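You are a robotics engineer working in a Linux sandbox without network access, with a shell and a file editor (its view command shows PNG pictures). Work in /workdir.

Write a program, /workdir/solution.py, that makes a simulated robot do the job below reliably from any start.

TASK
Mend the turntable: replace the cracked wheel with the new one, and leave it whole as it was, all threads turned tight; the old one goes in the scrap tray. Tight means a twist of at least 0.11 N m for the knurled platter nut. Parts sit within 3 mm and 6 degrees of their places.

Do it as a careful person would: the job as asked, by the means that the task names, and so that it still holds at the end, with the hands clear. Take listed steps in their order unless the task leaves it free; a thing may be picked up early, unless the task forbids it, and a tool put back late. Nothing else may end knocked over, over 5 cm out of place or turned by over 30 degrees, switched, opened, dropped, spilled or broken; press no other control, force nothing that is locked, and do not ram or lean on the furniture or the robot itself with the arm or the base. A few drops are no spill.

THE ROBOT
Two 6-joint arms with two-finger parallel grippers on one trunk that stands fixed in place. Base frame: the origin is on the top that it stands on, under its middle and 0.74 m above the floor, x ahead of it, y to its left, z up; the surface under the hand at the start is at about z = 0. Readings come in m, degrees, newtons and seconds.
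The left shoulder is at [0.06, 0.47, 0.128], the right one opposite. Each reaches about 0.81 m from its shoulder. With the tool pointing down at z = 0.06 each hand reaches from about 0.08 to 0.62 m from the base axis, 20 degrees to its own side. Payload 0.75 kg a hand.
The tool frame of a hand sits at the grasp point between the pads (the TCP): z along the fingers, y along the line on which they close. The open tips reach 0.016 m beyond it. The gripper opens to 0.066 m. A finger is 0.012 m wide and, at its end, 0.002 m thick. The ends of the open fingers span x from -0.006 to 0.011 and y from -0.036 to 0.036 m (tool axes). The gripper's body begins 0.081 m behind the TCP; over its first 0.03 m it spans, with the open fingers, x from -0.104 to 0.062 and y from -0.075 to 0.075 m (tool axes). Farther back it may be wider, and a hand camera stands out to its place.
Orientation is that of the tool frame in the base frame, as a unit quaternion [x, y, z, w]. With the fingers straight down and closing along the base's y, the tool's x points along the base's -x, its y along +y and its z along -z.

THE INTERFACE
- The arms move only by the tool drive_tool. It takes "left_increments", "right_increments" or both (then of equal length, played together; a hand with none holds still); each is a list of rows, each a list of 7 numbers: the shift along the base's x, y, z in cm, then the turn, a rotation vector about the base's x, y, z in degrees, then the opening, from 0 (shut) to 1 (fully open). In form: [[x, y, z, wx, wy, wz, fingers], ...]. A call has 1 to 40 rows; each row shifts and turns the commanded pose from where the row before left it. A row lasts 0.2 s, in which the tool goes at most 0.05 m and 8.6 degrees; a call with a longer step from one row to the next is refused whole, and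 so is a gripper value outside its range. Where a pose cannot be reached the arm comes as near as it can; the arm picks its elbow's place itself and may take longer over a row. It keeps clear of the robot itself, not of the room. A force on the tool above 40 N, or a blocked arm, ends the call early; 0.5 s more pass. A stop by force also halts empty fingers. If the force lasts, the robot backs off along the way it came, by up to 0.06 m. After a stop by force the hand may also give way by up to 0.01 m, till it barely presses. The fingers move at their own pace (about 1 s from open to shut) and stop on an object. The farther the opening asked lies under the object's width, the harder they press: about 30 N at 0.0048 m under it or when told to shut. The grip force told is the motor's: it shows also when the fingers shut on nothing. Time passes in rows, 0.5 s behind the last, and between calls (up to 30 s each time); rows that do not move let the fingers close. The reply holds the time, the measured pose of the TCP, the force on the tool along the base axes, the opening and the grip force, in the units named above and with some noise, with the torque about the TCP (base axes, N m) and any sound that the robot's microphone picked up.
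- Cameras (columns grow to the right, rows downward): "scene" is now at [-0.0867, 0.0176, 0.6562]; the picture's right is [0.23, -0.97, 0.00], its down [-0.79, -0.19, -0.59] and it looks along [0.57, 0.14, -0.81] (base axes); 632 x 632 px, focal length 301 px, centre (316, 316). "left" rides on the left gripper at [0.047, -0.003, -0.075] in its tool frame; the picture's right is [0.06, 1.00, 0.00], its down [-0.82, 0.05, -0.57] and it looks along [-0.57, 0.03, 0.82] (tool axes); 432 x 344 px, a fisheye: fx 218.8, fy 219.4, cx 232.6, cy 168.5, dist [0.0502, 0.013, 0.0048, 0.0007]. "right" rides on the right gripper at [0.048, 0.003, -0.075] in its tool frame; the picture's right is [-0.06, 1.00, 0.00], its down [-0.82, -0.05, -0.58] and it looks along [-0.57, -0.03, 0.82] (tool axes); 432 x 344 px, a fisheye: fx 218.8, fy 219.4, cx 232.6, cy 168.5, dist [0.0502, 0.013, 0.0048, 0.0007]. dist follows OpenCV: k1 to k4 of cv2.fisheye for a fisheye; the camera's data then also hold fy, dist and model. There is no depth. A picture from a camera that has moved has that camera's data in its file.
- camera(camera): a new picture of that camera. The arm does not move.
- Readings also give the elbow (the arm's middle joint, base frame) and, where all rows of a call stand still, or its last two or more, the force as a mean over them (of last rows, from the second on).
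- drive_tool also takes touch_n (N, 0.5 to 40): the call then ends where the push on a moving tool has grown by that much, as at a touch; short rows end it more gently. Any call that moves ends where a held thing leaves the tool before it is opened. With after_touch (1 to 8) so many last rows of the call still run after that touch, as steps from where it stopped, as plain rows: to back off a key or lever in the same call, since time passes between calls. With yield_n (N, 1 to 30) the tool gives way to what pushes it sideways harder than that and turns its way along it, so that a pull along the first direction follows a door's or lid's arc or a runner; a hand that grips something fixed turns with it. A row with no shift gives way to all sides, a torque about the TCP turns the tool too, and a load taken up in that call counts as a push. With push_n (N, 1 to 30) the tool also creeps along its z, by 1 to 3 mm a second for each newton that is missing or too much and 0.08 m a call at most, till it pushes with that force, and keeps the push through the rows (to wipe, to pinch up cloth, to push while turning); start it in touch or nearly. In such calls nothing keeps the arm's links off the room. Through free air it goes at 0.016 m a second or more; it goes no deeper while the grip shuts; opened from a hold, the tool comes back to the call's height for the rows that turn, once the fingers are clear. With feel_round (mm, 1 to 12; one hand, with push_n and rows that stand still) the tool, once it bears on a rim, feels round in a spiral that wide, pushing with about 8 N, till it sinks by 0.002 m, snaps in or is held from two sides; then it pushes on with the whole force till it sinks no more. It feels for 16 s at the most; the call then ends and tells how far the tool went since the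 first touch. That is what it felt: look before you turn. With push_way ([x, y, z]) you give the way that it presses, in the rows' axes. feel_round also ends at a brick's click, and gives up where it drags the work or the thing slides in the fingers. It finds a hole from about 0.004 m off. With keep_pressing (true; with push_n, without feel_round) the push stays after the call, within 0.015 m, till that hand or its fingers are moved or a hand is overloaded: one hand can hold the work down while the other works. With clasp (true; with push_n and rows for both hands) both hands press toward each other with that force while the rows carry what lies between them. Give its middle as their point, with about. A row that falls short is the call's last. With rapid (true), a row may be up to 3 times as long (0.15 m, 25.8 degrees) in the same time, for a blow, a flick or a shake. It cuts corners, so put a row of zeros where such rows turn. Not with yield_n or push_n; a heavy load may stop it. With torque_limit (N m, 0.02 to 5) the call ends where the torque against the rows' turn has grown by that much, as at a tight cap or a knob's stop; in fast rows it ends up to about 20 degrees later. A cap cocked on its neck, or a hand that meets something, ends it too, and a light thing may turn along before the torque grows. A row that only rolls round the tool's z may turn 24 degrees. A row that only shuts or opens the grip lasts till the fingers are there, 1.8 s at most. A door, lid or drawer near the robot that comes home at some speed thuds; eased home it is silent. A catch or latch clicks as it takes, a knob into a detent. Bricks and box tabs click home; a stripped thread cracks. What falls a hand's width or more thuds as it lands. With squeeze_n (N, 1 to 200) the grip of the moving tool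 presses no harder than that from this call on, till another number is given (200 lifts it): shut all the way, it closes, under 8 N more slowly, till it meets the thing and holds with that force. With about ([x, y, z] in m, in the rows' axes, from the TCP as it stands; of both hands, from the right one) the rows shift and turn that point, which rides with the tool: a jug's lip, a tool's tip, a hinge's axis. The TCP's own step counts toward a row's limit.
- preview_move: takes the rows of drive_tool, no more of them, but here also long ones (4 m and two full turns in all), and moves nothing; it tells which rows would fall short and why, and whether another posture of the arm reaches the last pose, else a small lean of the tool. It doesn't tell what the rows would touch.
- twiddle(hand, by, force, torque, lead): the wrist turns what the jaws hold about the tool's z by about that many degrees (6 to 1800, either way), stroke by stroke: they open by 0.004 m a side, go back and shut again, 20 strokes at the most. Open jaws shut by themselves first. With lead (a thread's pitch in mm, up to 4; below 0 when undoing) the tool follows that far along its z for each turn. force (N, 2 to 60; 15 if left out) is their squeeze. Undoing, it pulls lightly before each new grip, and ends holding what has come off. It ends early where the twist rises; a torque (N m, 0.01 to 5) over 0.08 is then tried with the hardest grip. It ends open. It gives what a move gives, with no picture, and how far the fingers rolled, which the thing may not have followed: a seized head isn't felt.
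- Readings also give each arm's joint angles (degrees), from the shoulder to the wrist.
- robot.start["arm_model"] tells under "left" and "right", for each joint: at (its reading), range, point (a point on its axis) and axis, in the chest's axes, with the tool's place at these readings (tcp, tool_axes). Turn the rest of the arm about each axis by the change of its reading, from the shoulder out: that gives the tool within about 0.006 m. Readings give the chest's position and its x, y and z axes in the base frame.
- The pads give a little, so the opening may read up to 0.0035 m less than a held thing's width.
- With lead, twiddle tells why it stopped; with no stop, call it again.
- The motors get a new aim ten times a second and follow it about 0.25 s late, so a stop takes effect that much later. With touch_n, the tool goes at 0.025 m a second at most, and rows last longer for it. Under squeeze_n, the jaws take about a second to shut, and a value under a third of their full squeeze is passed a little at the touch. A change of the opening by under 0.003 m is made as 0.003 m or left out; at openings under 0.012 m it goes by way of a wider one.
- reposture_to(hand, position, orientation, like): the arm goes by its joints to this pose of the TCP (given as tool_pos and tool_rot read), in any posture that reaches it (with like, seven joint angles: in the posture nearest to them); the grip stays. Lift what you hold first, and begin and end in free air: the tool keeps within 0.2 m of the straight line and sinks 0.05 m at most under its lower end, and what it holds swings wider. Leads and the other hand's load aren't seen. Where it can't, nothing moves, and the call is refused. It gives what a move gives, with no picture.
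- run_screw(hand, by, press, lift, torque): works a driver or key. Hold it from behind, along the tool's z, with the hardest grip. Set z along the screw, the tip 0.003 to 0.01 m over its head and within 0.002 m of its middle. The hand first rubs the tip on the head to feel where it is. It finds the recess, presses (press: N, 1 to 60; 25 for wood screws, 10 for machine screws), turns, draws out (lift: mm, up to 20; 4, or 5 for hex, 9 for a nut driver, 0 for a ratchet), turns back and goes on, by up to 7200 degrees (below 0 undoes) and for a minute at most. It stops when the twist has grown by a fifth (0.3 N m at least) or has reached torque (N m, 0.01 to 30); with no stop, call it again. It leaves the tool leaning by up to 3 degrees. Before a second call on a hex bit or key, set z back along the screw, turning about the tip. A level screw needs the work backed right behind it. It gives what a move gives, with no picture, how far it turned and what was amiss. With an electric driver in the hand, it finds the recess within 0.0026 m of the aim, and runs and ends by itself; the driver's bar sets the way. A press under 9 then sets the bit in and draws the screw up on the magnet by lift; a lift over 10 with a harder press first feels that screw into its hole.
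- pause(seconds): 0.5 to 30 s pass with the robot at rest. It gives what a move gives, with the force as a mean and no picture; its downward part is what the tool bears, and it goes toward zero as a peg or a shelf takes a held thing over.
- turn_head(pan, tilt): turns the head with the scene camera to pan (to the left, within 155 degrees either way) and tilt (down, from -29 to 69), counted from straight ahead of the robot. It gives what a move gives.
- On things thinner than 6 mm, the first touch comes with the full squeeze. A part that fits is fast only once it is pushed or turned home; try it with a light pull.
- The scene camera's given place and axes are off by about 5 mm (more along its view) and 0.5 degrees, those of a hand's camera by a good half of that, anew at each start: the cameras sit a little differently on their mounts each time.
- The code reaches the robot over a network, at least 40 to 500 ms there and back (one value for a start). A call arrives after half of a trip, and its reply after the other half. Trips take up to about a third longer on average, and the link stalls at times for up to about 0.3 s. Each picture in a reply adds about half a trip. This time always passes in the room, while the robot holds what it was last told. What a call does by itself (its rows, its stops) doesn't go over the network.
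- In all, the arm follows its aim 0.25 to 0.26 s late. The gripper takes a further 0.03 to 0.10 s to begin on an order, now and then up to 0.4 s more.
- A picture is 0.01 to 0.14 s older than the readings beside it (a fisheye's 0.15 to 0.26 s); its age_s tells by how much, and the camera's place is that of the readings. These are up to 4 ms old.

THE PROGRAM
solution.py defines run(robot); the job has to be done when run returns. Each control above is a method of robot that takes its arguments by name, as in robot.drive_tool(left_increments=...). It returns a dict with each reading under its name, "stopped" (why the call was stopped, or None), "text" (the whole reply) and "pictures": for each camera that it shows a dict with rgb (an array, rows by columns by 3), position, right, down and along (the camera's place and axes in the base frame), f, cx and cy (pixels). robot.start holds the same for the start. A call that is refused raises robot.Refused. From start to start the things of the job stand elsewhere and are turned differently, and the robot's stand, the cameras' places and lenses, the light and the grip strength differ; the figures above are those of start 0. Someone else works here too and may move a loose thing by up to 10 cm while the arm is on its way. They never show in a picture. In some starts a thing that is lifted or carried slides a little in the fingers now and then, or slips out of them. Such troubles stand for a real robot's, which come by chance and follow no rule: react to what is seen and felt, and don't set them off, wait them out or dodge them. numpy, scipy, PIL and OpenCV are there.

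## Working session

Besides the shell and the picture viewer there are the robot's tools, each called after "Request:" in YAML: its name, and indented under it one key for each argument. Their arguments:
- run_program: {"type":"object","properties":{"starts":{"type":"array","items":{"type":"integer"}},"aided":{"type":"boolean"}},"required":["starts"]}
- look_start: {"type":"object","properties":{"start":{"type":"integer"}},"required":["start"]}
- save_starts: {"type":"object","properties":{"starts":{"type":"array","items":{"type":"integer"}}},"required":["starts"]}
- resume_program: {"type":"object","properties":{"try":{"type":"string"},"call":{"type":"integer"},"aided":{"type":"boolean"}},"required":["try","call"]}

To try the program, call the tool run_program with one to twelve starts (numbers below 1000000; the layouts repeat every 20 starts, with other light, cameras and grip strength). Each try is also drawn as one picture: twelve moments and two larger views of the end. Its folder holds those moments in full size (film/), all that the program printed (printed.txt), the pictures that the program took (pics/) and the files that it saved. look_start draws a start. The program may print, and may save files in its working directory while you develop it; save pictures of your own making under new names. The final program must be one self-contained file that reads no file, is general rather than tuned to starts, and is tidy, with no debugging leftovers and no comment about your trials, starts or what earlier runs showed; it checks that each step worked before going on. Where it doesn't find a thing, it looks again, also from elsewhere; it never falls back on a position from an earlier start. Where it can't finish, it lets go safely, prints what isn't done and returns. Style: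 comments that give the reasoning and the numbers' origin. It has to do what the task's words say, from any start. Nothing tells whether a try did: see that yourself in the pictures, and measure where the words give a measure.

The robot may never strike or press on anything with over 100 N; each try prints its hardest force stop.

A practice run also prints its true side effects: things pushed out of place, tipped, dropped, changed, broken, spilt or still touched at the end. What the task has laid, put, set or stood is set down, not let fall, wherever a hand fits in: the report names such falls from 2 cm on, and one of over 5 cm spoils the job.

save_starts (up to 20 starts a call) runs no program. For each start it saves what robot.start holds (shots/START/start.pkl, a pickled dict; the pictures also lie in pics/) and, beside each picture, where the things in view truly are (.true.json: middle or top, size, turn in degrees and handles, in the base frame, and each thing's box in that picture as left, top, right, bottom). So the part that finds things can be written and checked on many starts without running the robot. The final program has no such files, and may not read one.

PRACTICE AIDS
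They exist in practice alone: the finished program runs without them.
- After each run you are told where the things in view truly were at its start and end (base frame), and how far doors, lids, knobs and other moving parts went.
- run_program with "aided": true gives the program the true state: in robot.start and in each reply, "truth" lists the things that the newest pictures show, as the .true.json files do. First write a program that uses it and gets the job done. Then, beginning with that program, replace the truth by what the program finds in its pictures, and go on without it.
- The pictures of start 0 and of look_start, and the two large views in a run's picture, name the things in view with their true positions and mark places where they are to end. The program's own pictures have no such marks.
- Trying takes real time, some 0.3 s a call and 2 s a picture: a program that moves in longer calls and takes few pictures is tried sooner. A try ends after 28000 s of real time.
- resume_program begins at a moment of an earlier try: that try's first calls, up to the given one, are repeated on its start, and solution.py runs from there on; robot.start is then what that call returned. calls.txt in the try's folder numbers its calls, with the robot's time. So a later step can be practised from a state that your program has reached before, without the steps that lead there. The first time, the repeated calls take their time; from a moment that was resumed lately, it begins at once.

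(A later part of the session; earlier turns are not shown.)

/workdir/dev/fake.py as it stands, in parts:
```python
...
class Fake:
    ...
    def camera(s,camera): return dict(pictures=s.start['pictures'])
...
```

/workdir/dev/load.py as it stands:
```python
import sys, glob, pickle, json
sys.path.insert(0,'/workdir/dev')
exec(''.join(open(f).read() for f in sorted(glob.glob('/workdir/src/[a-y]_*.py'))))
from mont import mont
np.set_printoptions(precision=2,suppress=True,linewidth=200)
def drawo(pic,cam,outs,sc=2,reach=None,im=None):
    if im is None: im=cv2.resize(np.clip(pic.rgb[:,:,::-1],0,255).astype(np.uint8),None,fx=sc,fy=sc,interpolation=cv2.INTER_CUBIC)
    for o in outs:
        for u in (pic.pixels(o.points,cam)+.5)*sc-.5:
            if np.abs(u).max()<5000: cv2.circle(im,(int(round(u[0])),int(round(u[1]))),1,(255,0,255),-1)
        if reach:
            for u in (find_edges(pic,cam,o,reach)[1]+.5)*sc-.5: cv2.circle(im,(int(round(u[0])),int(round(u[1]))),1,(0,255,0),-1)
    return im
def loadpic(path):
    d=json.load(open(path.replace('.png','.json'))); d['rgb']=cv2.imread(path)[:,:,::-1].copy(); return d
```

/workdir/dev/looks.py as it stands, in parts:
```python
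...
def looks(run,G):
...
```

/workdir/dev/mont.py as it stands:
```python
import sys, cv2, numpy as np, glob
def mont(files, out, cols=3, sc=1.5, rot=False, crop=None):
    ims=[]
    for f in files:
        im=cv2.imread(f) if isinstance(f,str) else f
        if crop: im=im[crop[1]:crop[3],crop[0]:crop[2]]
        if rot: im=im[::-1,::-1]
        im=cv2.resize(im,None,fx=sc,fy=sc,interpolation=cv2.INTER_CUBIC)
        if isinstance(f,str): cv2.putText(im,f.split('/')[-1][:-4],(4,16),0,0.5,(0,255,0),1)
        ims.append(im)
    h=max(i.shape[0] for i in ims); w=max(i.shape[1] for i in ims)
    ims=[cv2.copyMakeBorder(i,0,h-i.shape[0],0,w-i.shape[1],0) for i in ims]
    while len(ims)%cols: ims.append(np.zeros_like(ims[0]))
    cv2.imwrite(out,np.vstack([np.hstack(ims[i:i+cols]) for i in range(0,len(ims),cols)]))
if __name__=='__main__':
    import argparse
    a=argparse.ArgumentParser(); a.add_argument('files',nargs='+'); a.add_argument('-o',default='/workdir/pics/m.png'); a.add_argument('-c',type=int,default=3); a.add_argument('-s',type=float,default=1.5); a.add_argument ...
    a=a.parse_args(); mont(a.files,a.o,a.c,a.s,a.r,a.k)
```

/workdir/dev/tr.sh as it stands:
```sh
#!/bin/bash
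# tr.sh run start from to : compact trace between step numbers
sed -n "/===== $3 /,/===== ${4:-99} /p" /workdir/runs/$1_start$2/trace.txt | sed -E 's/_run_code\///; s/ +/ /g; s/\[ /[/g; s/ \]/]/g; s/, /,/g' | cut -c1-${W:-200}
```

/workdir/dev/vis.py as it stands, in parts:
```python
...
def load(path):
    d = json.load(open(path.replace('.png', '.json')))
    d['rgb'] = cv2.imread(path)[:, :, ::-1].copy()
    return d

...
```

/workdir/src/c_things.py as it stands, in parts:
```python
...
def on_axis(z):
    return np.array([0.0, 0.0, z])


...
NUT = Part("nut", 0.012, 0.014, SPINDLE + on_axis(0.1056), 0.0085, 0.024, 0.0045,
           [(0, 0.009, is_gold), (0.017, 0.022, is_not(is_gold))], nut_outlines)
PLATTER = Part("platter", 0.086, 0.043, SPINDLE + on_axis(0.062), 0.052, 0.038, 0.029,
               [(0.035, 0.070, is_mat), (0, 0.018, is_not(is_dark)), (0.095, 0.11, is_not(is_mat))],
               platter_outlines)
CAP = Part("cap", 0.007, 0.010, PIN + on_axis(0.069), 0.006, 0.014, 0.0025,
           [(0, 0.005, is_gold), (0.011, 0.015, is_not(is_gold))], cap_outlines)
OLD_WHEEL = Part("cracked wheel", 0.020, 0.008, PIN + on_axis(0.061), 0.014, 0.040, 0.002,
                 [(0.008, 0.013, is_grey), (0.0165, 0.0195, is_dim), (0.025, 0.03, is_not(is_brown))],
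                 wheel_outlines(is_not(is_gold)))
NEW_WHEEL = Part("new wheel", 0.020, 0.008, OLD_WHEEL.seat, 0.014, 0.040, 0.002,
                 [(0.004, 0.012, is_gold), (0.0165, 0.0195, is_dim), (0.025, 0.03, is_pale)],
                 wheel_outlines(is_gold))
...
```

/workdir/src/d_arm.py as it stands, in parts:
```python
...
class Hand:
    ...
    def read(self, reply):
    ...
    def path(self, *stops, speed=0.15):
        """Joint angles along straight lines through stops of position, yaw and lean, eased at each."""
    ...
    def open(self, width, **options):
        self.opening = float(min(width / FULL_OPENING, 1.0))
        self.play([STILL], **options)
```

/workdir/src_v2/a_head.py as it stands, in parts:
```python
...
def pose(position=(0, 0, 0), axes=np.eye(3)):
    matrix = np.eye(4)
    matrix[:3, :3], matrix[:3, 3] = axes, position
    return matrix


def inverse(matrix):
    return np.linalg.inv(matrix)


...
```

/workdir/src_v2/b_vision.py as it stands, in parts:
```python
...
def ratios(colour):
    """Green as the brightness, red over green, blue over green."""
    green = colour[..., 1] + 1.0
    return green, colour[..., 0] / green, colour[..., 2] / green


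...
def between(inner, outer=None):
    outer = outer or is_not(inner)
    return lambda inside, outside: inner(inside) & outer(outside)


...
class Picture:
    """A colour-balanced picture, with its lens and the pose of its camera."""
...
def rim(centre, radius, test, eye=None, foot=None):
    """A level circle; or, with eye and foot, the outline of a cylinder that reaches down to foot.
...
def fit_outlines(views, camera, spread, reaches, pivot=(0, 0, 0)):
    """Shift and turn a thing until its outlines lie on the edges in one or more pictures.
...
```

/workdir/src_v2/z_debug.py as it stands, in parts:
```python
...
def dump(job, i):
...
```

```bash
cd /workdir && for s in 0 1 2 4 6 7 8 9 10 11 12; do echo "--- $s"; W=230 dev/tr.sh 015 $s 6 7 | grep -E "press|feel|strain|HEARD|let_go/relax" | tail -12; done
```

```text
--- 0
 304 561.1 L fit_cap/slide_on/press n=2 p=[178.7 195.7 90.9] F=[0.8,-0.7,0.7] Tz=-0.06 w=12.7 q6=-67.1 
 305 562.4 L fit_cap/slide_on/press n=2 p=[178.6 195.8 90.4] F=[0.7,-1.2,3.4] Tz=-0.05 w=12.7 q6=-67.1 
 306 563.6 L fit_cap/slide_on/press n=2 p=[178.5 195.8 88.8] F=[0.7,-0.1,4.4] Tz=-0.01 w=12.7 q6=-67.1 
 307 564.9 L fit_cap/slide_on/press n=2 p=[178.6 195.7 88.6] F=[0.5,2.0,11.6] Tz=0.0 w=12.7 q6=-67.0 
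 press True at [174.24 191.33 87.06] goal [173.97 191.51 83.12]
 308 581.9 L _run_module_as_main/fit_cap/feel n=2 p=[178.6 195.7 88.6] F=[-0.1,1.1,9.9] Tz=0.0 w=12.7 q6=-67.7 {'push_n': 26,'feel_round': 2.0} ['the left tool went since the first touch: [0.0,0.0,-0.0001]']
 309 583.5 L _run_module_as_main/fit_cap/strain n=4 p=[178.5 195.8 88.5] F=[0.6,-0.6,14.0] Tz=-0.05 w=12.7 q6=-67.2 
 HEARD 'snap'
 310 585.2 L _run_module_as_main/fit_cap/strain n=4 p=[178.4 196.2 87.2] F=[2.4,-2.4,21.2] Tz=-0.04 w=12.7 q6=-66.7 ['heard: snap']
 311 586.6 L fit_cap/let_go/relax n=3 p=[178.4 196.2 87.2] F=[2.3,-4.7,-1.2] Tz=-0.09 w=12.7 q6=-66.6 
--- 1
 291 484.1 L fit_cap/slide_on/press n=2 p=[144.2 204.3 91.7] F=[-1.0,0.6,2.2] Tz=0.03 w=12.7 q6=-77.3 
 292 485.1 L fit_cap/slide_on/press n=2 p=[144.2 204.3 91.2] F=[-0.9,0.1,5.0] Tz=0.05 w=12.7 q6=-77.3 
 293 486.2 L fit_cap/slide_on/press n=2 p=[144. 204.2 88.2] F=[-0.8,0.6,3.8] Tz=-0.02 w=12.7 q6=-77.3 
 294 487.2 L fit_cap/slide_on/press n=2 p=[143.9 204.1 87.8] F=[-0.9,-0.4,12.4] Tz=-0.01 w=12.7 q6=-77.3 
 press True at [149.02 206. 87.02] goal [149.33 206.17 85.3]
 295 504.0 L _run_module_as_main/fit_cap/feel n=2 p=[143.8 204. 87.7] F=[-2.8,3.5,11.4] Tz=0.03 w=12.7 q6=-78.4 {'push_n': 26,'feel_round': 2.0} ['the left tool went since the first touch: [-0.0001,-0.0001,0.0]']
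 296 505.5 L _run_module_as_main/fit_cap/strain n=4 p=[143.8 204.1 87.7] F=[-0.3,-0.6,15.5] Tz=0.04 w=12.7 q6=-77.2 
 HEARD 'snap'
 297 506.9 L _run_module_as_main/fit_cap/strain n=4 p=[143.8 204.3 86.2] F=[1.0,-3.4,22.9] Tz=0.05 w=12.7 q6=-77.5 ['heard: snap']
 298 508.2 L fit_cap/let_go/relax n=3 p=[143.9 204.4 86.3] F=[-1.5,3.5,1.4] Tz=-0.07 w=12.6 q6=-76.6 
--- 2
 240 403.3 L fit_cap/slide_on/press n=2 p=[213.5 291.8 92.6] F=[-1.1,1.2,8.2] Tz=0.07 w=12.7 q6=-125.1 
 press True at [211.32 289.53 92.03] goal [210.8 289.68 91.12]
 HEARD 'snap'
 241 406.2 L _run_module_as_main/fit_cap/feel n=2 p=[213.4 293. 87.8] F=[0.2,0.5,3.8] Tz=-0.02 w=12.7 q6=-125.0 {'push_n': 26,'feel_round': 2.0} stopped in row 2 (left hand): it sank and bears again,or is held from two sides; the 
 242 407.4 L fit_cap/let_go/relax n=3 p=[213.3 293. 87.8] F=[-0.3,0.3,-8.2] Tz=-0.02 w=12.7 q6=-125.1 
--- 4
 255 471.6 L fit_cap/slide_on/press n=2 p=[223.5 278.2 93.4] F=[0.8,-0.7,2.6] Tz=0.04 w=13.0 q6=-108.6 
 256 472.8 L fit_cap/slide_on/press n=2 p=[224. 278.1 91.4] F=[-0.5,-0.2,5.1] Tz=0.04 w=13.0 q6=-108.6 
 257 474.0 L fit_cap/slide_on/press n=2 p=[223.9 278.4 91.] F=[-0.5,1.5,8.7] Tz=0.04 w=13.0 q6=-108.5 
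 press True at [213.43 279.24 90.39] goal [213.12 279.72 88.56]
 HEARD 'snap'
 258 476.6 L _run_module_as_main/fit_cap/feel n=2 p=[223.2 279.4 85.9] F=[-1.2,1.6,2.3] Tz=0.04 w=13.0 q6=-108.0 {'push_n': 26,'feel_round': 2.0} stopped in row 2 (left hand): it sank and bears again,or is held from two sides; the
 259 478.1 L fit_cap/let_go/relax n=3 p=[223.2 279.4 85.8] F=[0.4,0.2,-11.7] Tz=-0.05 w=13.0 q6=-108.3 
--- 6
 261 431.0 L fit_cap/slide_on/press n=2 p=[257.1 131.9 87.3] F=[1.9,-2.8,2.0] Tz=0.06 w=12.9 q6=-121.2 
 262 432.0 L fit_cap/slide_on/press n=2 p=[257.5 131.6 86.8] F=[0.4,0.2,3.6] Tz=0.04 w=12.9 q6=-121.2 
 263 433.1 L fit_cap/slide_on/press n=2 p=[257.5 131.6 86.5] F=[-0.3,0.0,5.9] Tz=0.07 w=12.9 q6=-121.2 
 264 434.1 L fit_cap/slide_on/press n=2 p=[257.4 131.6 86.] F=[-1.1,2.0,11.7] Tz=0.09 w=12.9 q6=-121.2 
 press True at [254. 136.12 86.61] goal [253.4 136.18 82.3]
 HEARD 'snap'
 265 437.0 L _run_module_as_main/fit_cap/feel n=2 p=[257.4 132.2 84.5] F=[-0.7,1.4,4.3] Tz=0.06 w=12.9 q6=-120.8 {'push_n': 26,'feel_round': 2.0} stopped in row 2 (left hand): it sank and bears again,or is held from two sides; the
 266 438.2 L fit_cap/let_go/relax n=3 p=[257.4 132.3 84.5] F=[-1.0,2.1,-8.0] Tz=-0.07 w=12.9 q6=-121.1 
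--- 7
 294 473.1 L fit_cap/slide_on/press n=2 p=[107.3 276.7 92.2] F=[0.4,-0.9,2.8] Tz=-0.04 w=12.6 q6=-90.0 
 295 474.2 L fit_cap/slide_on/press n=2 p=[107.1 277. 90.3] F=[1.2,-0.3,4.4] Tz=0.02 w=12.6 q6=-90.0 
 296 475.2 L fit_cap/slide_on/press n=2 p=[107. 277. 88.9] F=[0.1,-0.6,3.7] Tz=0.0 w=12.6 q6=-90.0 
 297 476.2 L fit_cap/slide_on/press n=2 p=[107.3 276.8 86.9] F=[0.8,2.1,10.0] Tz=0.0 w=12.6 q6=-90.0 
 press True at [113.04 280.9 86.76] goal [113.14 280.64 85.76]
 HEARD 'snap'
 298 481.7 L _run_module_as_main/fit_cap/feel n=2 p=[107.4 277.4 85.3] F=[-1.4,1.4,4.7] Tz=-0.01 w=12.6 q6=-89.3 {'push_n': 26,'feel_round': 2.0} stopped in row 2 (left hand): the force on the tool passed its limit at 41 N (the re
 299 482.9 L fit_cap/let_go/relax n=3 p=[107.3 277.4 85.5] F=[-0.7,-1.4,-7.6] Tz=-0.07 w=12.6 q6=-89.3 ['stops so far: 1,the hardest at 41 N']
--- 8
 302 508.3 L fit_cap/slide_on/press n=2 p=[285.9 123.7 90.] F=[0.8,-2.1,3.3] Tz=0.03 w=12.7 q6=-159.9 
 303 509.3 L fit_cap/slide_on/press n=2 p=[286.1 123.9 88.7] F=[0.9,-1.6,2.3] Tz=0.05 w=12.7 q6=-159.8 
 304 510.3 L fit_cap/slide_on/press n=2 p=[286.1 123.8 87.8] F=[0.8,-1.5,4.5] Tz=0.03 w=12.7 q6=-159.8 
 305 511.3 L fit_cap/slide_on/press n=2 p=[286.1 123.7 87.7] F=[0.8,0.4,6.8] Tz=0.01 w=12.7 q6=-159.8 
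 306 512.3 L fit_cap/slide_on/press n=2 p=[286.1 123.7 87.5] F=[-0.6,0.6,12.3] Tz=0.03 w=12.7 q6=-159.7 
 press True at [287.3 128.05 86.35] goal [286.88 128.63 80.97]
 307 529.1 L _run_module_as_main/fit_cap/feel n=2 p=[286.2 123.7 87.4] F=[-1.8,2.9,11.4] Tz=0.02 w=12.6 q6=-160.9 {'push_n': 26,'feel_round': 2.0} ['the left tool went since the first touch: [0.0001,0.0,0.0]']
 308 530.6 L _run_module_as_main/fit_cap/strain n=4 p=[286. 123.8 87.] F=[2.9,-4.2,20.2] Tz=0.05 w=12.6 q6=-160.0 
 HEARD 'snap'
 309 532.0 L _run_module_as_main/fit_cap/strain n=4 p=[285.8 124.1 85.5] F=[0.9,-0.5,30.9] Tz=-0.01 w=12.6 q6=-160.2 ['heard: snap']
 310 533.2 L fit_cap/let_go/relax n=3 p=[286.1 124.2 85.8] F=[0.2,-1.2,6.0] Tz=-0.15 w=12.6 q6=-159.8 
--- 9
 252 462.6 L fit_cap/slide_on/press n=2 p=[279.9 274.3 93.7] F=[-1.9,1.9,6.5] Tz=0.01 w=12.9 q6=-128.1 
 press True at [289.89 276.94 93.23] goal [289.71 276.76 91.62]
 HEARD 'snap'
 253 465.6 L _run_module_as_main/fit_cap/feel n=2 p=[279.8 275.5 87.6] F=[-2.2,0.9,-1.0] Tz=0.0 w=13.0 q6=-127.9 {'push_n': 26,'feel_round': 2.0} stopped in row 2 (left hand): it sank and bears again,or is held from two sides; the
 254 467.2 L fit_cap/let_go/relax n=3 p=[279.8 275.5 87.7] F=[0.2,0.3,-10.5] Tz=-0.07 w=13.0 q6=-127.8 
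--- 10
 303 583.3 L fit_cap/slide_on/press n=2 p=[280.2 185.9 92.5] F=[0.4,0.1,6.8] Tz=0.02 w=12.8 q6=-92.3 
 press True at [289.15 191.5 91.5] goal [288.6 192.18 90.03]
 HEARD 'snap'
 304 591.1 L _run_module_as_main/fit_cap/feel n=2 p=[279.1 187.2 87.8] F=[1.3,-1.7,5.7] Tz=-0.02 w=12.8 q6=-92.7 {'push_n': 26,'feel_round': 2.0} stopped in row 2 (left hand): it sank and bears again,or is held from two sides; the
 305 592.6 L fit_cap/let_go/relax n=3 p=[279.1 187.2 87.9] F=[-0.6,1.4,-10.9] Tz=-0.08 w=12.8 q6=-92.7 
--- 11
 267 452.9 L fit_cap/slide_on/press n=2 p=[328.9 148.9 91.3] F=[-1.2,0.5,2.3] Tz=-0.01 w=12.9 q6=-122.7 
 268 453.9 L fit_cap/slide_on/press n=2 p=[329.3 149.2 90.2] F=[-0.5,1.0,3.8] Tz=0.0 w=12.9 q6=-122.7 
 269 455.0 L fit_cap/slide_on/press n=2 p=[329.4 148.9 88.9] F=[-0.7,0.7,6.5] Tz=0.04 w=12.9 q6=-122.8 
 270 456.0 L fit_cap/slide_on/press n=2 p=[329.4 148.9 88.5] F=[-2.2,2.1,12.0] Tz=0.01 w=12.9 q6=-122.8 
 press True at [334.52 153. 86.66] goal [334.61 152.83 82.99]
 HEARD 'snap'
 271 466.7 L _run_module_as_main/fit_cap/feel n=2 p=[329.4 149.7 87.5] F=[-0.3,-0.6,4.3] Tz=-0.04 w=12.9 q6=-123.0 {'push_n': 26,'feel_round': 2.0} stopped in row 2 (left hand): it sank and bears again,or is held from two sides; t
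 272 467.9 L fit_cap/let_go/relax n=3 p=[329.4 149.8 87.7] F=[-0.8,0.3,-8.5] Tz=0.0 w=12.9 q6=-123.1 
--- 12
 207 414.5 L fit_cap/slide_on/press n=2 p=[268.1 309.9 94.1] F=[0.0,-1.4,4.1] Tz=0.0 w=12.6 q6=-159.7 
 208 416.0 L fit_cap/slide_on/press n=2 p=[268.7 309.4 93.1] F=[2.0,-1.3,3.1] Tz=0.05 w=12.6 q6=-159.7 
 209 417.4 L fit_cap/slide_on/press n=2 p=[269. 309.7 91.3] F=[1.2,-1.0,1.9] Tz=0.06 w=12.6 q6=-159.7 
 210 418.8 L fit_cap/slide_on/press n=2 p=[269.2 309.5 90.9] F=[-0.7,0.2,8.7] Tz=0.03 w=12.6 q6=-159.7 
 press True at [274.32 319.78 89.26] goal [273.43 319.97 86.85]
 HEARD 'snap'
 211 424.1 L _run_module_as_main/fit_cap/feel n=2 p=[269.5 309.2 88.9] F=[0.4,-0.1,1.2] Tz=0.05 w=12.6 q6=-159.8 {'push_n': 26,'feel_round': 2.0} stopped in row 2 (left hand): it sank and bears again,or is held from two sides; the
 212 425.7 L fit_cap/let_go/relax n=3 p=[269.5 309.3 88.9] F=[0.0,-0.2,-12.0] Tz=0.0 w=12.6 q6=-159.8 
```

```bash
cd /workdir && grep -n TROUBLE runs/015_start*/trace.txt | cut -c1-220; echo; grep -n -B28 -A3 "TROUBLE" runs/015_start6/trace.txt | sed -E 's/_run_code\///; s/ +/ /g' | cut -c1-200
```

```text
runs/015_start11/trace.txt:284:TROUBLE the right hand has met something on its way down ['fit_wheel', 'fetch', 'take', 'reach_round', 'creep']
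runs/015_start11/trace.txt:569:TROUBLE the nut is not where it was ['start_nut', 'fetch', 'take', 'reach_round', 'see']
runs/015_start11/trace.txt:599:TROUBLE the nut is not where it was ['start_nut', 'fetch', 'take', 'reach_round', 'see']
runs/015_start11/trace.txt:629:TROUBLE the nut is not where it was ['start_nut', 'fetch', 'take', 'reach_round', 'see']
runs/015_start14/trace.txt:521:TROUBLE the cap does not snap on ['fit_cap']
runs/015_start14/trace.txt:528:TROUBLE stopped in row 14 (left hand): the held thing left the tool; the commanded pose is now the measured one ['recover', 'withdraw', 'go', 'drive']
runs/015_start14/trace.txt:602:TROUBLE the cap is not where it was ['fit_cap', 'fetch', 'take', 'reach_round', 'see']
runs/015_start4/trace.txt:267:TROUBLE the right hand has met something on its way down ['scrap_wheel', 'fetch', 'take', 'reach_round', 'creep']
runs/015_start4/trace.txt:546:TROUBLE the nut is not where it was ['start_nut', 'fetch', 'take', 'reach_round', 'see']
runs/015_start6/trace.txt:488:TROUBLE the platter is not where it was ['fit_platter', 'fetch', 'take', 'reach_round', 'see']
runs/015_start7/trace.txt:197:TROUBLE the turntable is not where it was ['remove_cap', 'pull_cap_braced', 'see_case']

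460- 268 441.1 L let_go/rise/go n=6 p=[258.4 131.8 110.6] F=[0.2, -0.3, -4.6] Tz=-0.01 w=30.0 q6=-121.9 
461- 269 441.9 L fit_cap/let_go/anchor n=0 p=[258.5 131.8 110.7] F=[2.4, -4.5, 1.0] Tz=0.05 w=30.0 q6=-121.5 
462-===== 7 fit_platter call 269
463- 270 449.6 L fit_platter/travel/arrive n=35 p=[306.7 94. 172.6] F=[0.5, -1.8, 3.4] Tz=0.02 w=30.0 q6=2.5 
464- 271 450.6 L travel/arrive/creep n=2 p=[305.5 91.5 170.4] F=[0.7, -0.9, 2.2] Tz=0.02 w=30.0 q6=2.5 
465- creep miss [-0.14 -0.46 2.83]
466- 272 cam left _run_module_as_main/fit_platter/see_case
467- TRUTH wheel cap (0.252, 0.13, 0.074) -94.0 0
468- fit 188 0.62 moved [0.21 3.07 1.38] [ 1.06 0.5 -0.12]
469- fit 191 0.63 moved [0.2 3.06 1.38] [ 1.06 0.5 -0.12]
470- case [298.63 66.97] -93.6 tool in case [-28.26 0.43 170.81] tilt [-0.54 0.62] offs [ 0. -0.17 -0.14 5.57 -2.1 0.27] shift [ 8.25 20. -0.33]
471- 273 453.0 L fit_platter/travel/arrive n=7 p=[307.1 91.3 181.2] F=[1.1, -0.6, 3.4] Tz=0.01 w=30.0 q6=1.6 
472- 274 454.2 L travel/arrive/creep n=3 p=[306. 90.1 173.5] F=[1.0, -1.6, 4.1] Tz=-0.02 w=30.0 q6=1.6 
473- creep miss [ 0.02 0.46 -0.3 ]
474- 275 cam left _run_module_as_main/fit_platter/see_case
475- fit 196 0.67 moved [ 0.92 0.1 -0.11] [ 0.84 0.21 -0.22]
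476- fit 197 0.67 moved [ 0.9 0.1 -0.11] [ 0.84 0.21 -0.22]
477- case [298.63 66.97] -93.6 tool in case [-26.4 1.38 174.44] tilt [0.25 0.36] offs [ 0. -0.17 -0.15 5.25 -2.22 0.19] shift [ 7.3 19.38 -0.21]
478- 276 455.7 L take/reach_round/open n=1 p=[305.9 90. 171.1] F=[-1.1, 3.4, -0.1] Tz=0.0 w=54.0 q6=1.8 
479- 277 461.4 L reach_round/travel/arrive n=25 p=[335. 466.8 90.2] F=[1.1, -0.4, 3.6] Tz=0.06 w=54.0 q6=4.2 
480- 278 462.5 L travel/arrive/creep n=2 p=[333. 466.3 86.4] F=[0.9, -0.3, 2.9] Tz=0.03 w=54.0 q6=4.2 
481- creep miss [-0.27 -0.27 -0.97]
482- 279 cam left take/reach_round/see_part
483- fit 10 0.08 moved [ 5.98 7.33 -0.91] [-0.14 0.77 -0. ]
484- fit 1 0.01 moved [1.66 6.21 1.47] [ 0.02 -0.05 -0. ]
485- fit 1 0.01 moved [-0.07 0.17 0.1 ] [-0. -0. -0.]
486- fit 2 0.02 moved [-4.56 -0.69 0.7 ] [ 0.08 -0.02 -0. ]
487- part platter
488:TROUBLE the platter is not where it was ['fit_platter', 'fetch', 'take', 'reach_round', 'see']
489- 280 464.1 L _run_module_as_main/recover/relax n=3 p=[332.5 466.1 85.5] F=[0.5, 0.1, -1.4] Tz=0.03 w=54.0 q6=4.2 
490- 281 465.1 L _run_module_as_main/recover/open n=1 p=[332.4 465.8 85.5] F=[1.1, -0.5, -0.8] Tz=-0.04 w=65.9 q6=4.1 
491- 282 466.3 R _run_module_as_main/recover/relax n=3 p=[ 307.7 -471.5 229.2] F=[4.6, 0.4, 2.3] Tz=0.04 w=55.9 q6=-0.5 
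```

```bash
cd /workdir && for s in 4 11; do grep -n -B16 -A1 "TROUBLE" runs/015_start$s/trace.txt | sed -E 's/_run_code\///; s/ +/ /g' | cut -c1-190; echo ==========; done
```

```text
251- 157 302.9 R travel/arrive/creep n=3 p=[232.8 1. 52. ] F=[0.3, 1.4, 2.5] Tz=-0.02 w=55.9 q6=30.2 
252- creep miss [-1.09 -0.16 -1. ]
253- 158 cam right take/reach_round/see_part
254- TRUTH cracked wheel (0.241, 0.0, 0.004) 21.0 0
255- fit 100 0.85 moved [-0.07 0.05 -1.74] [-1.16 -0.9 -0. ]
256- part cracked wheel [230.84 2.58 0. ] in tool [ 0.88 2.6 50.55] dz -1.4
257- 159 305.5 R take/reach_round/creep n=6 p=[231.7 4.3 23.4] F=[0.2, -0.1, 2.6] Tz=-0.04 w=55.9 q6=30.2 
258- creep miss [ 0.67 -0.44 0.04]
259- 160 cam right take/reach_round/see_part
260- fit 100 0.85 moved [ 0.14 -0.66 0.14] [-1.96 -1.72 -0. ]
261- part cracked wheel [233.04 1.43 0. ] in tool [ 1. -2.99 22.45] dz -1.0
262- 161 307.3 R take/reach_round/creep n=2 p=[232.5 3. 19.4] F=[-1.4, -3.8, 6.2] Tz=-0.06 w=55.9 q6=30.2 
263- 162 308.5 R take/reach_round/creep n=2 p=[232.4 3.1 19.5] F=[-1.4, -3.6, 8.1] Tz=-0.05 w=55.9 q6=30.2 
264- 163 309.7 R take/reach_round/creep n=2 p=[232.7 3.3 19.8] F=[-1.9, -0.4, 11.6] Tz=0.11 w=55.6 q6=29.2 
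265- 164 311.0 R take/reach_round/creep n=2 p=[232.6 3.4 19.8] F=[-2.3, -2.8, 11.7] Tz=0.09 w=55.9 q6=29.2 
266- 165 312.2 R take/reach_round/creep n=2 p=[232.6 3.4 19.9] F=[-3.1, -3.0, 12.6] Tz=0.08 w=55.9 q6=29.2 
267:TROUBLE the right hand has met something on its way down ['scrap_wheel', 'fetch', 'take', 'reach_round', 'creep']
268- 166 313.6 L _run_module_as_main/recover/relax n=3 p=[314. 470.9 230.5] F=[-0.5, 0.0, -0.8] Tz=-0.05 w=55.9 q6=-0.9 
--
530- 308 576.9 L take/reach_round/open n=1 p=[287. 262.5 138.4] F=[4.9, -4.1, -0.5] Tz=0.02 w=40.0 q6=-2.8 
531- 309 584.0 L reach_round/travel/arrive n=31 p=[306.9 456.2 57.8] F=[1.0, 1.5, 2.7] Tz=0.03 w=40.0 q6=-51.0 
532- 310 585.2 L travel/arrive/creep n=2 p=[306.8 457.3 57.7] F=[-0.3, -0.6, 2.4] Tz=0.04 w=40.0 q6=-51.1 
533- 311 586.4 L travel/arrive/creep n=2 p=[308.6 456.9 55.5] F=[3.2, 0.3, 1.2] Tz=-0.05 w=40.0 q6=-51.2 
534- creep miss [-0.56 -0.17 1.77]
535- 312 cam left take/reach_round/see_part
536- TRUTH turntable case (0.292, 0.24, 0.057) -68.0 0
537- TRUTH platter (0.282, 0.264, 0.084) -58.0 0
538- fit 27 0.73 moved [-0.39 -0.59 1.34] [-0.06 0.01 -0. ]
539- part nut [298.81 460.44 0. ] in tool [ 2.02 -1.2 56.66] dz 1.5
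540- 313 589.1 L take/reach_round/creep n=7 p=[307.8 457.5 24.8] F=[0.2, -0.8, 3.1] Tz=0.04 w=40.0 q6=-51.5 
541- 314 590.3 L take/reach_round/creep n=2 p=[307.2 457.4 23.7] F=[0.8, -0.8, 3.1] Tz=0.0 w=40.0 q6=-51.5 
542- creep miss [-0.27 0.1 -0.38]
543- 315 cam left take/reach_round/see_part
544- fit 20 0.54 moved [-0.34 0.07 0.73] [-0.11 0.04 0. ]
545- part nut
546:TROUBLE the nut is not where it was ['start_nut', 'fetch', 'take', 'reach_round', 'see']
547- 316 592.3 L _run_module_as_main/recover/relax n=3 p=[306.1 457.4 23.3] F=[-3.3, 0.4, -1.0] Tz=0.01 w=40.0 q6=-51.4 
==========
268- part new wheel [ 327.39 -138.37 0. ] in tool [13.23 -1.12 48.82] dz -1.5
269- 165 293.4 R reach_round/travel/arrive n=7 p=[ 330.8 -136.7 42. ] F=[1.3, 0.4, 2.8] Tz=-0.01 w=55.9 q6=10.4 
270- 166 294.5 R travel/arrive/creep n=2 p=[ 329.4 -136.7 37.4] F=[-1.2, -0.3, 1.9] Tz=0.02 w=55.9 q6=10.5 
271- creep miss [-0.5 -0.36 0.08]
272- 167 cam right take/reach_round/see_part
273- fit 118 1.0 moved [-0.54 0.39 1.17] [-0.61 -1.39 0. ]
274- part new wheel [ 329.41 -139.67 0. ] in tool [ 1.97 -2.16 36.65] dz -0.8
275- 168 296.3 R take/reach_round/creep n=4 p=[ 329.9 -137.3 22.7] F=[0.4, 1.1, 3.6] Tz=-0.04 w=55.9 q6=10.3 
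276- 169 297.4 R take/reach_round/creep n=2 p=[ 331. -139. 21.4] F=[1.5, 2.0, 3.2] Tz=-0.07 w=55.9 q6=10.4 
277- creep miss [-0.08 0.64 1.36]
278- 170 cam right take/reach_round/see_part
279- fit 117 0.99 moved [-0.05 -0.09 -0.5 ] [-0.85 -1.64 0. ]
280- part new wheel [ 331.26 -139.82 0. ] in tool [ 0.4 -0.46 20.29] dz -1.1
281- 171 298.8 R take/reach_round/creep n=2 p=[ 332.8 -139.9 19.4] F=[0.1, -0.4, 2.7] Tz=0.0 w=55.9 q6=10.6 
282- 172 299.8 R take/reach_round/creep n=2 p=[ 332.6 -139.8 19.2] F=[-3.3, -5.1, 5.3] Tz=0.05 w=55.9 q6=10.7 
283- 173 300.9 R take/reach_round/creep n=2 p=[ 332.8 -139.2 19.6] F=[1.0, -1.6, 13.6] Tz=0.2 w=55.9 q6=9.5 
284:TROUBLE the right hand has met something on its way down ['fit_wheel', 'fetch', 'take', 'reach_round', 'creep']
285- 174 302.2 L _run_module_as_main/recover/relax n=3 p=[312. 468.2 234.4] F=[2.1, -0.5, 0.2] Tz=0.0 w=55.9 q6=2.7 
--
553- 332 552.0 L let_go/rise/go n=7 p=[378.9 114.3 137.9] F=[0.6, -0.4, -4.0] Tz=0.01 w=53.6 q6=4.3 
554- 333 552.9 L fit_loosely/let_go/anchor n=0 p=[379.1 113.8 139. ] F=[-0.3, 0.7, -4.3] Tz=0.02 w=53.6 q6=4.3 
555-===== 8 start_nut call 333
556- 334 553.9 L take/reach_round/open n=1 p=[379.2 113.5 141. ] F=[-0.9, 1.0, -4.3] Tz=-0.02 w=39.5 q6=4.3 
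557- 335 559.0 L reach_round/travel/arrive n=22 p=[356.4 291. 68. ] F=[0.5, 0.6, 2.6] Tz=0.07 w=39.5 q6=-26.0 
558- 336 560.3 L travel/arrive/creep n=3 p=[349.3 290.7 60.3] F=[2.3, -1.2, 1.9] Tz=0.02 w=39.5 q6=-26.0 
559- creep miss [ 0.49 0.16 -0.34]
560- 337 cam left take/reach_round/see_part
561- TRUTH platter (0.384, 0.119, 0.084) -87.0 0
562- fit 27 0.73 moved [-0.32 -0.29 1.14] [ 0.27 -0.46 0. ]
563- part nut [349.4 294.84 0. ] in tool [ 0.65 0.19 58.44] dz 0.2
564- 338 562.7 L take/reach_round/creep n=7 p=[350. 290.9 25.5] F=[1.3, -0.5, 2.5] Tz=0.05 w=39.5 q6=-26.0 
565- creep miss [-0.21 0.81 0.7 ]
566- 339 cam left take/reach_round/see_part
567- fit 18 0.49 moved [-0.11 -0.14 1.11] [ 0.04 -0.08 0. ]
568- part nut
569:TROUBLE the nut is not where it was ['start_nut', 'fetch', 'take', 'reach_round', 'see']
570- 340 564.2 L _run_module_as_main/recover/relax n=3 p=[350.1 290.3 25.4] F=[3.4, -1.3, -0.5] Tz=0.0 w=39.5 q6=-25.8 
--
583- creep miss [-0.77 0.09 0.64]
584- 352 cam left fetch/locate/see_part
585- fit 34 0.92 moved [-0.05 -0.53 1.55] [ 0.03 0.02 -0. ]
586- part nut [348.81 293.43 0. ] in tool [-37.33 0.33 190.92] dz 1.8
587- 353 583.1 L take/reach_round/open n=1 p=[315.2 308.1 191.3] F=[0.5, 0.0, 3.0] Tz=0.03 w=39.5 q6=3.9 
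588- 354 586.2 L reach_round/travel/arrive n=12 p=[350.2 287.9 60.6] F=[1.3, -0.3, 3.1] Tz=0.01 w=39.5 q6=-25.4 
589- 355 587.3 L travel/arrive/creep n=2 p=[348.4 289.2 57.4] F=[1.1, -1.1, 3.1] Tz=0.02 w=39.5 q6=-25.9 
590- creep miss [ 0.3 0.64 -0.15]
591- 356 cam left take/reach_round/see_part
592- fit 24 0.65 moved [-0.11 -0.07 0.12] [ 0.04 -0.24 0. ]
593- part nut [349.51 294.56 0. ] in tool [ 1.14 1.59 57.28] dz 1.9
594- 357 589.6 L take/reach_round/creep n=7 p=[348.9 291.3 24.9] F=[1.3, -1.0, 3.9] Tz=0.02 w=39.5 q6=-26.0 
595- creep miss [ 0.96 0.17 -0.44]
596- 358 cam left take/reach_round/see_part
597- fit 20 0.54 moved [-0.37 -0.08 0.3 ] [ 0.05 -0.17 0. ]
598- part nut
599:TROUBLE the nut is not where it was ['start_nut', 'fetch', 'take', 'reach_round', 'see']
600- 359 591.3 L _run_module_as_main/recover/relax n=3 p=[349. 292.1 24.6] F=[-0.8, 0.8, -0.7] Tz=0.09 w=39.5 q6=-25.5 
--
613- creep miss [-0.74 0.04 -0.1 ]
614- 371 cam left fetch/locate/see_part
615- fit 25 0.68 moved [-0.13 -0.12 2.15] [-0.03 0.06 -0. ]
616- part nut [349.71 292.66 0. ] in tool [-38.7 -0.49 191.9 ] dz 3.7
617- 372 609.8 L take/reach_round/open n=1 p=[315.3 308.3 190.3] F=[0.0, -0.2, 2.9] Tz=-0.01 w=39.5 q6=4.2 
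618- 373 612.9 L reach_round/travel/arrive n=12 p=[351.5 288.2 60.4] F=[0.7, 0.0, 2.7] Tz=0.04 w=39.5 q6=-25.8 
619- 374 614.0 L travel/arrive/creep n=2 p=[349.9 289.1 56.2] F=[0.4, -0.5, 2.1] Tz=0.01 w=39.5 q6=-25.8 
620- creep miss [-0.27 -0.04 -0.93]
621- 375 cam left take/reach_round/see_part
622- fit 26 0.7 moved [-0.31 0.49 -2.45] [ 0.08 -0.37 0. ]
623- part nut [349.47 294.8 0. ] in tool [ 1.96 0.55 55.64] dz 1.4
624- 376 616.4 L take/reach_round/creep n=7 p=[349.2 291.8 24.7] F=[0.9, -0.4, 3.9] Tz=0.02 w=39.5 q6=-25.8 
625- creep miss [ 0.66 -0.05 0.24]
626- 377 cam left take/reach_round/see_part
627- fit 20 0.54 moved [-0.16 0.1 0.49] [ 0.18 -0.28 -0. ]
628- part nut
629:TROUBLE the nut is not where it was ['start_nut', 'fetch', 'take', 'reach_round', 'see']
630-Traceback (most recent call last):
==========
```

```bash
cd /workdir && python3 dev/mont.py runs/015_start11/fit_0339* runs/015_start11/fit_0337* runs/015_start4/fit_0315* runs/015_start6/pics/$(ls runs/015_start6/pics | grep -E '_left.png' | sed -n '1p') $(ls runs/015_start6/fit_0279* | head -1) -c 3 -s 0.7; ls runs/015_start6/pics | grep png | tail -40 | tr '\n' ' '; sed -n 491,520p runs/015_start6/trace.txt | sed -E 's/_run_code\///; s/ +/ /g' | cut -c1-200; grep -n "TRUTH platter" runs/015_start6/trace.txt
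```

```text
220_right.png 223_right.png 225_right.png 230_right.png 246_left.png 249_left.png 252_left.png 256_left.png 259_left.png 261_left.png 282_left.png 284_left.png 289_left.png 293_left.png 297_left.png 313_left.png 316_left.png 320_left.png 328_scene.png 331_left.png 335_left.png 337_scene.png 341_left.png 345_left.png 349_left.png 356_left.png 361_left.png 363_left.png 401_left.png 403_left.png 407_left.png 412_left.png 414_left.png 430_left.png 433_left.png 468_left.png 471_left.png 475_left.png 541_left.png 665_left.png  282 466.3 R _run_module_as_main/recover/relax n=3 p=[ 307.7 -471.5 229.2] F=[4.6, 0.4, 2.3] Tz=0.04 w=55.9 q6=-0.5 
 283 467.4 R _run_module_as_main/recover/open n=1 p=[ 307.7 -471.5 229.2] F=[3.7, -0.1, 1.8] Tz=-0.03 w=65.9 q6=-0.5 
 284 468.2 R _run_module_as_main/recover/anchor n=0 p=[ 307.5 -471.4 229.2] F=[-0.1, 0.1, -2.5] Tz=0.04 w=65.9 q6=-0.5 
 285 470.9 L recover/withdraw/go n=10 p=[294.5 469.6 228.7] F=[0.0, 0.1, -4.0] Tz=-0.05 w=65.9 q6=3.8 
 286 471.7 L _run_module_as_main/recover/anchor n=0 p=[294.5 469.6 228.7] F=[1.3, -1.1, -2.5] Tz=-0.01 w=65.9 q6=3.8 
 287 cam scene _run_module_as_main/recover/overview
 fit 136 0.54 moved [-0.64 -3.23 2.18] [ 0. -0. 0.64]
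 288 477.9 L fit_platter/travel/arrive n=22 p=[308.3 94.3 172.5] F=[0.8, -1.1, 2.3] Tz=-0.04 w=65.9 q6=2.1 
 289 479.0 L travel/arrive/creep n=2 p=[307.2 93.5 171.5] F=[-0.1, 0.4, 1.7] Tz=-0.01 w=65.9 q6=2.1 
 creep miss [-1.41 1.44 1.59]
 290 cam left _run_module_as_main/fit_platter/see_case
 fit 226 0.67 moved [-3.78 3.54 2.67] [ 0.09 0.13 -0.01]
 fit 226 0.67 moved [-3.78 3.54 2.67] [ 0.09 0.13 -0.01]
 case [298.73 68.13] -93.6 tool in case [-29.44 2.91 172.61] tilt [-0.15 -0.07] offs [ 0. -0.17 -0.15 5.19 -2.2 0.19] shift [ 7.65 20. -0. ]
 291 481.3 L fit_platter/travel/arrive n=7 p=[306.8 96.9 176.6] F=[0.5, -1.7, 2.8] Tz=0.0 w=65.9 q6=1.7 
 292 482.3 L travel/arrive/creep n=2 p=[304.7 93.6 174.1] F=[0.3, -2.3, 3.4] Tz=0.05 w=65.9 q6=1.6 
 293 483.4 L travel/arrive/creep n=2 p=[304.4 93.9 171.6] F=[2.0, -2.3, 3.9] Tz=0.03 w=65.9 q6=1.6 
 creep miss [0.94 0.2 1.22]
 294 cam left _run_module_as_main/fit_platter/see_case
 fit 208 0.61 moved [ 0.05 -0.1 -0.17] [ 0.11 0.07 -0.01]
 fit 213 0.62 moved [ 0.05 -0.08 -0.16] [ 0.11 0.07 -0.01]
 case [298.73 68.13] -93.6 tool in case [-29.62 0.24 172.71] tilt [ 0.09 -0.01] offs [ 0. -0.17 -0.15 5.14 -2.2 0.19] shift [ 7.7 19.83 -0.07]
 295 487.7 L overview/withdraw/go n=17 p=[293.9 470.4 230.6] F=[-0.7, 0.2, -3.5] Tz=-0.03 w=65.9 q6=4.8 
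 296 cam scene fetch/locate/overview
 297 488.8 L locate/overlook/open n=1 p=[293.9 470.4 230.6] F=[-0.3, 0.2, -4.9] Tz=-0.05 w=65.9 q6=4.8 
 298 490.9 L overlook/travel/arrive n=7 p=[288.1 477.2 192.8] F=[1.1, 0.5, 3.0] Tz=0.02 w=65.9 q6=4.4 
 299 491.9 L travel/arrive/creep n=2 p=[285.8 476.5 189.2] F=[1.8, -0.7, 4.0] Tz=0.03 w=65.9 q6=4.5 
 creep miss [0.6 0.91 0.43]
 300 cam left fetch/locate/see_part
 fit 161 0.93 moved [ 1.1 -3.37 -5.76] [-0.03 2.16 0. ]
8:        TRUTH platter (0.297, 0.09, 0.084) -94.0 0
133:        TRUTH platter (0.294, 0.09, 0.145) -94.0 1
158:        TRUTH platter (0.33, 0.461, 0.022) -37.0 0
544:        TRUTH platter (0.327, 0.461, 0.034) -36.0 1
552:        TRUTH platter (0.297, 0.089, 0.149) -94.0 1
558:        TRUTH platter (0.297, 0.089, 0.141) -94.0 1
606:        TRUTH platter (0.297, 0.089, 0.084) -94.0 0
710:        TRUTH platter (0.297, 0.09, 0.084) 140.0 0
```

View /workdir/pics/m.png

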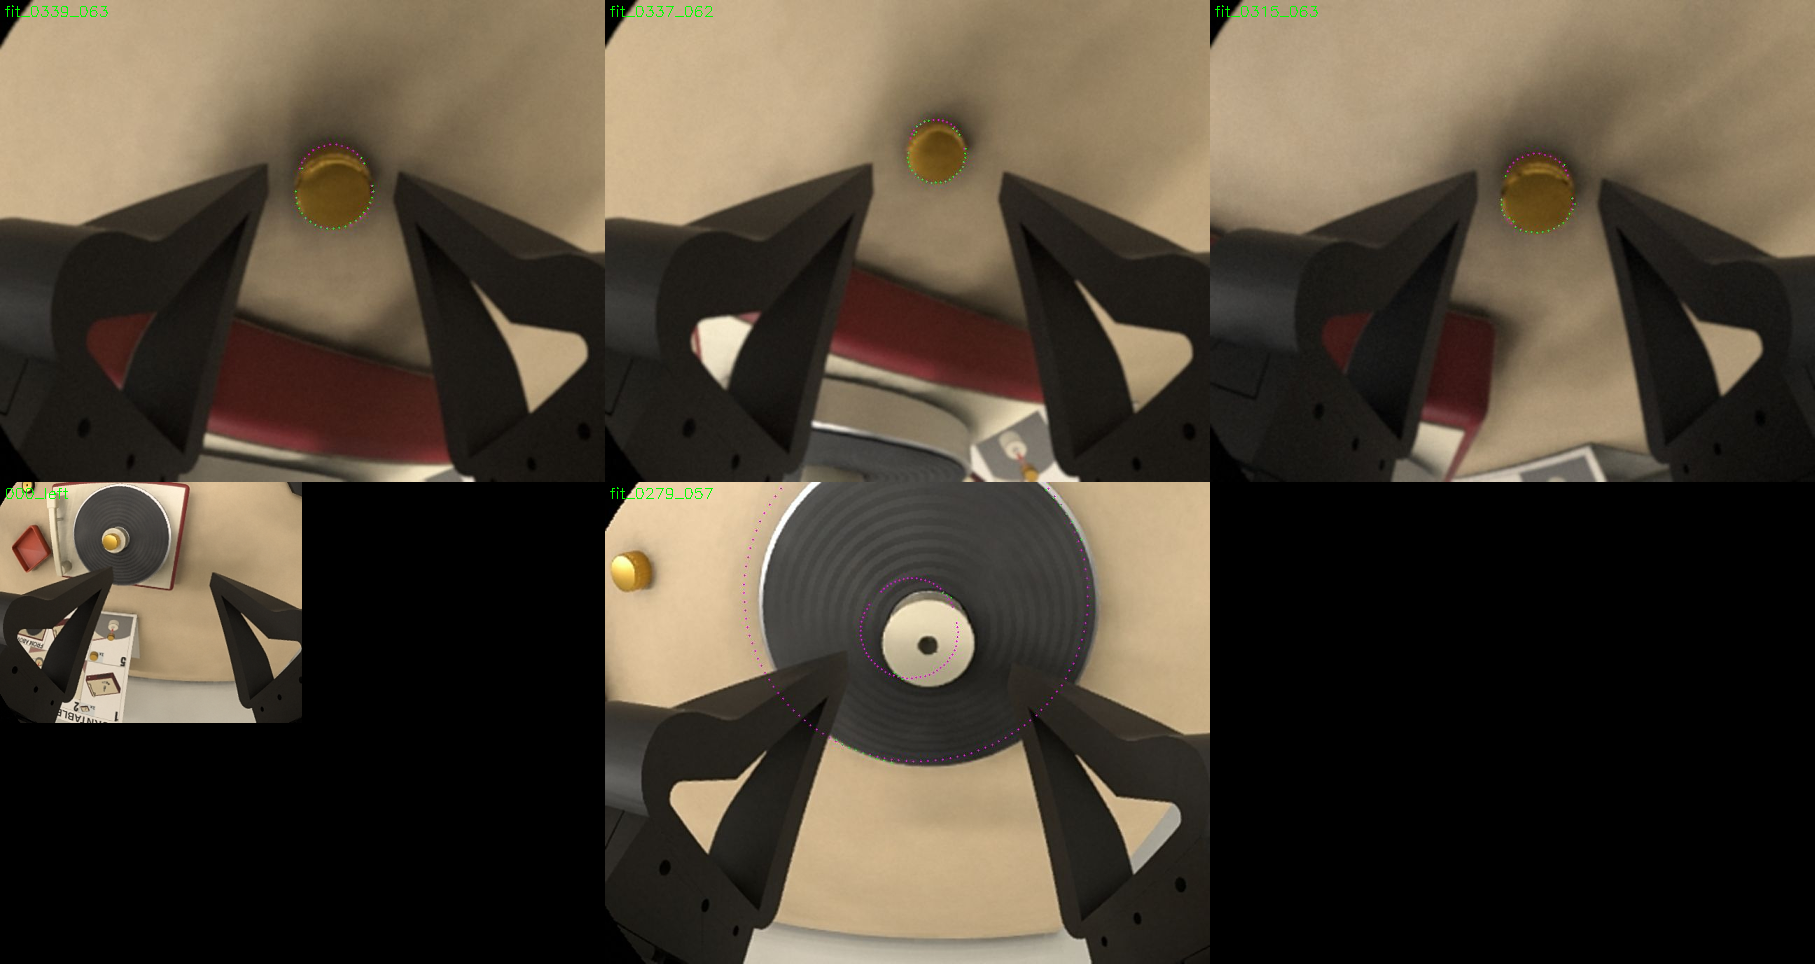

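```bash
cd /workdir && cat > dev/t_parts.py <<'EOF'
exec(open('/workdir/dev/load.py').read())
import re
from looks import looks
PARTS={p.name:p for p in (NUT,PLATTER,CAP,OLD_WHEEL,NEW_WHEEL)}
def cases(runs):
    for run in runs:
        L=looks(run,globals()); n=None
        for l in open(f'/workdir/runs/{run}/trace.txt'):
            m=re.match(r'\s*(\d+) cam',l)
            if m: n=int(m[1])
            m=re.match(r'\s+part (nut|platter|cap|cracked wheel|new wheel)\s*(\[.*?\])?',l)
            if m and n in L and m[1] not in L[n]['seated']:
                yield run,n,'loose',PARTS[m[1]],None if m[2] is None else np.array(m[2][1:-1].split(),float)/1000,L[n]
            m=re.match(r'\s+held (\w+) (nut|platter|cap|cracked wheel|new wheel)\s*(\[.*?\])',l)
            if m and n in L:
                yield run,n,'held',PARTS[m[2]],np.array(m[3][1:-1].split(),float)/1000,L[n]
if __name__=='__main__':
    import os
    runs=[os.path.basename(r) for r in sorted(glob.glob('/workdir/runs/015_*'))]
    C=[c for c in cases(runs)]
    pickle.dump([(a,b,c,d.name,e,{**f,'pic':f['pic'].__dict__}) for a,b,c,d,e,f in C if d in (NUT,CAP)],open('/tmp/parts.pkl','wb'))
    print(len(C))
EOF
python3 dev/t_parts.py && cat > dev/t_nut.py <<'EOF'
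exec(open('/workdir/dev/load.py').read())
C=pickle.load(open('/tmp/parts.pkl','rb'))
def mk(d):
    p=Picture.__new__(Picture); p.__dict__.update(d); return p
def yel(k,g=15):
    def t(i,o):
        gi,ri,bi=ratios(i); go,ro,bo=ratios(o)
        return (bi<0.58)&(bo>bi+k)&(gi>g)&(ri>0.95)&(bo>0.5)
    return t
tests={'old':between(is_gold),'y.15':yel(.15),'y.22':yel(.22)}
for name,(R,H) in (('nut',(0.0113,0.0138)),('cap',(0.00675,0.0087))):
  for kind in ('loose','held'):
    res={k:[] for k in tests}; last=None
    for run,n,kd,pn,spot,d in C:
        if pn!=name or kd!=kind: continue
        p=mk(d['pic'])
        if kind=='loose':
            if spot is None:
                if name=='cap': continue
                spot=last
            last=spot; g=pose(spot); spread=(0.005,0.005,0.004,1,1,0.01)
        else:
            h=d['hold'].copy(); h[:3,3]=spot; g=p.camera@inverse(d['mount'])@h; spread=(0.002,0.001,0.002,1,2,0.01)
        for k,t in tests.items():
            f=fit_outlines([(p,lambda eye:[rim(on_axis(H),R,t,eye,0.0)])],inverse(g)@p.camera,spread,(10,6,4,2,2),on_axis(H/2))
            s=p.camera@inverse(f.camera)
            res[k].append([f.share,f.points,*((s[:3,3]-g[:3,3])*1000)])
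    for k in tests:
        r=np.array(res[k]); print(name,kind,k,len(r),'share',np.percentile(r[:,0],[0,10,50]),'pts',np.percentile(r[:,1],[0,10,50]),'d',r[:,2:].mean(0),r[:,2:].std(0))
EOF
python3 dev/t_nut.py
```

```text
373
nut loose old 31 share [0.49 0.51 0.7 ] pts [18. 19. 26.] d [ 0.02 -0.02 -0.31] [0.1  0.13 1.06]
nut loose y.15 31 share [0.51 0.59 0.7 ] pts [19. 22. 26.] d [ 0.31 -0.37 -1.15] [0.55 0.69 1.79]
nut loose y.22 31 share [0.51 0.57 0.7 ] pts [19. 21. 26.] d [ 0.1  -0.14 -0.53] [0.35 0.45 1.19]
nut held old 45 share [0.62 0.76 0.88] pts [18. 19. 22.] d [ 0.01  0.01 -0.01] [0.04 0.06 0.13]
nut held y.15 45 share [0.69 0.76 0.88] pts [18. 20. 22.] d [ 0.01  0.   -0.  ] [0.05 0.06 0.14]
nut held y.22 45 share [0.63 0.76 0.85] pts [17.  19.4 22. ] d [ 0.02 -0.01 -0.02] [0.06 0.07 0.15]
cap loose old 28 share [0.64 0.96 1.  ] pts [14.  34.7 36. ] d [ 0.02 -0.05 -0.31] [0.09 0.25 0.8 ]
cap loose y.15 28 share [0.64 0.96 1.  ] pts [14.  34.7 36. ] d [ 0.02 -0.05 -0.31] [0.09 0.26 0.8 ]
cap loose y.22 28 share [0.59 0.96 1.  ] pts [13.  34.7 36. ] d [ 0.02 -0.05 -0.31] [0.06 0.27 0.8 ]
cap held old 25 share [0.65 0.77 0.86] pts [13.  14.8 17. ] d [ 0.01 -0.08  0.18] [0.1  0.21 0.35]
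cap held y.15 25 share [0.65 0.74 0.86] pts [13.  14.8 18. ] d [ 0.01 -0.08  0.18] [0.1  0.21 0.34]
cap held y.22 25 share [0.58 0.75 0.86] pts [11. 15. 18.] d [ 0.01 -0.08  0.17] [0.1  0.21 0.34]
```

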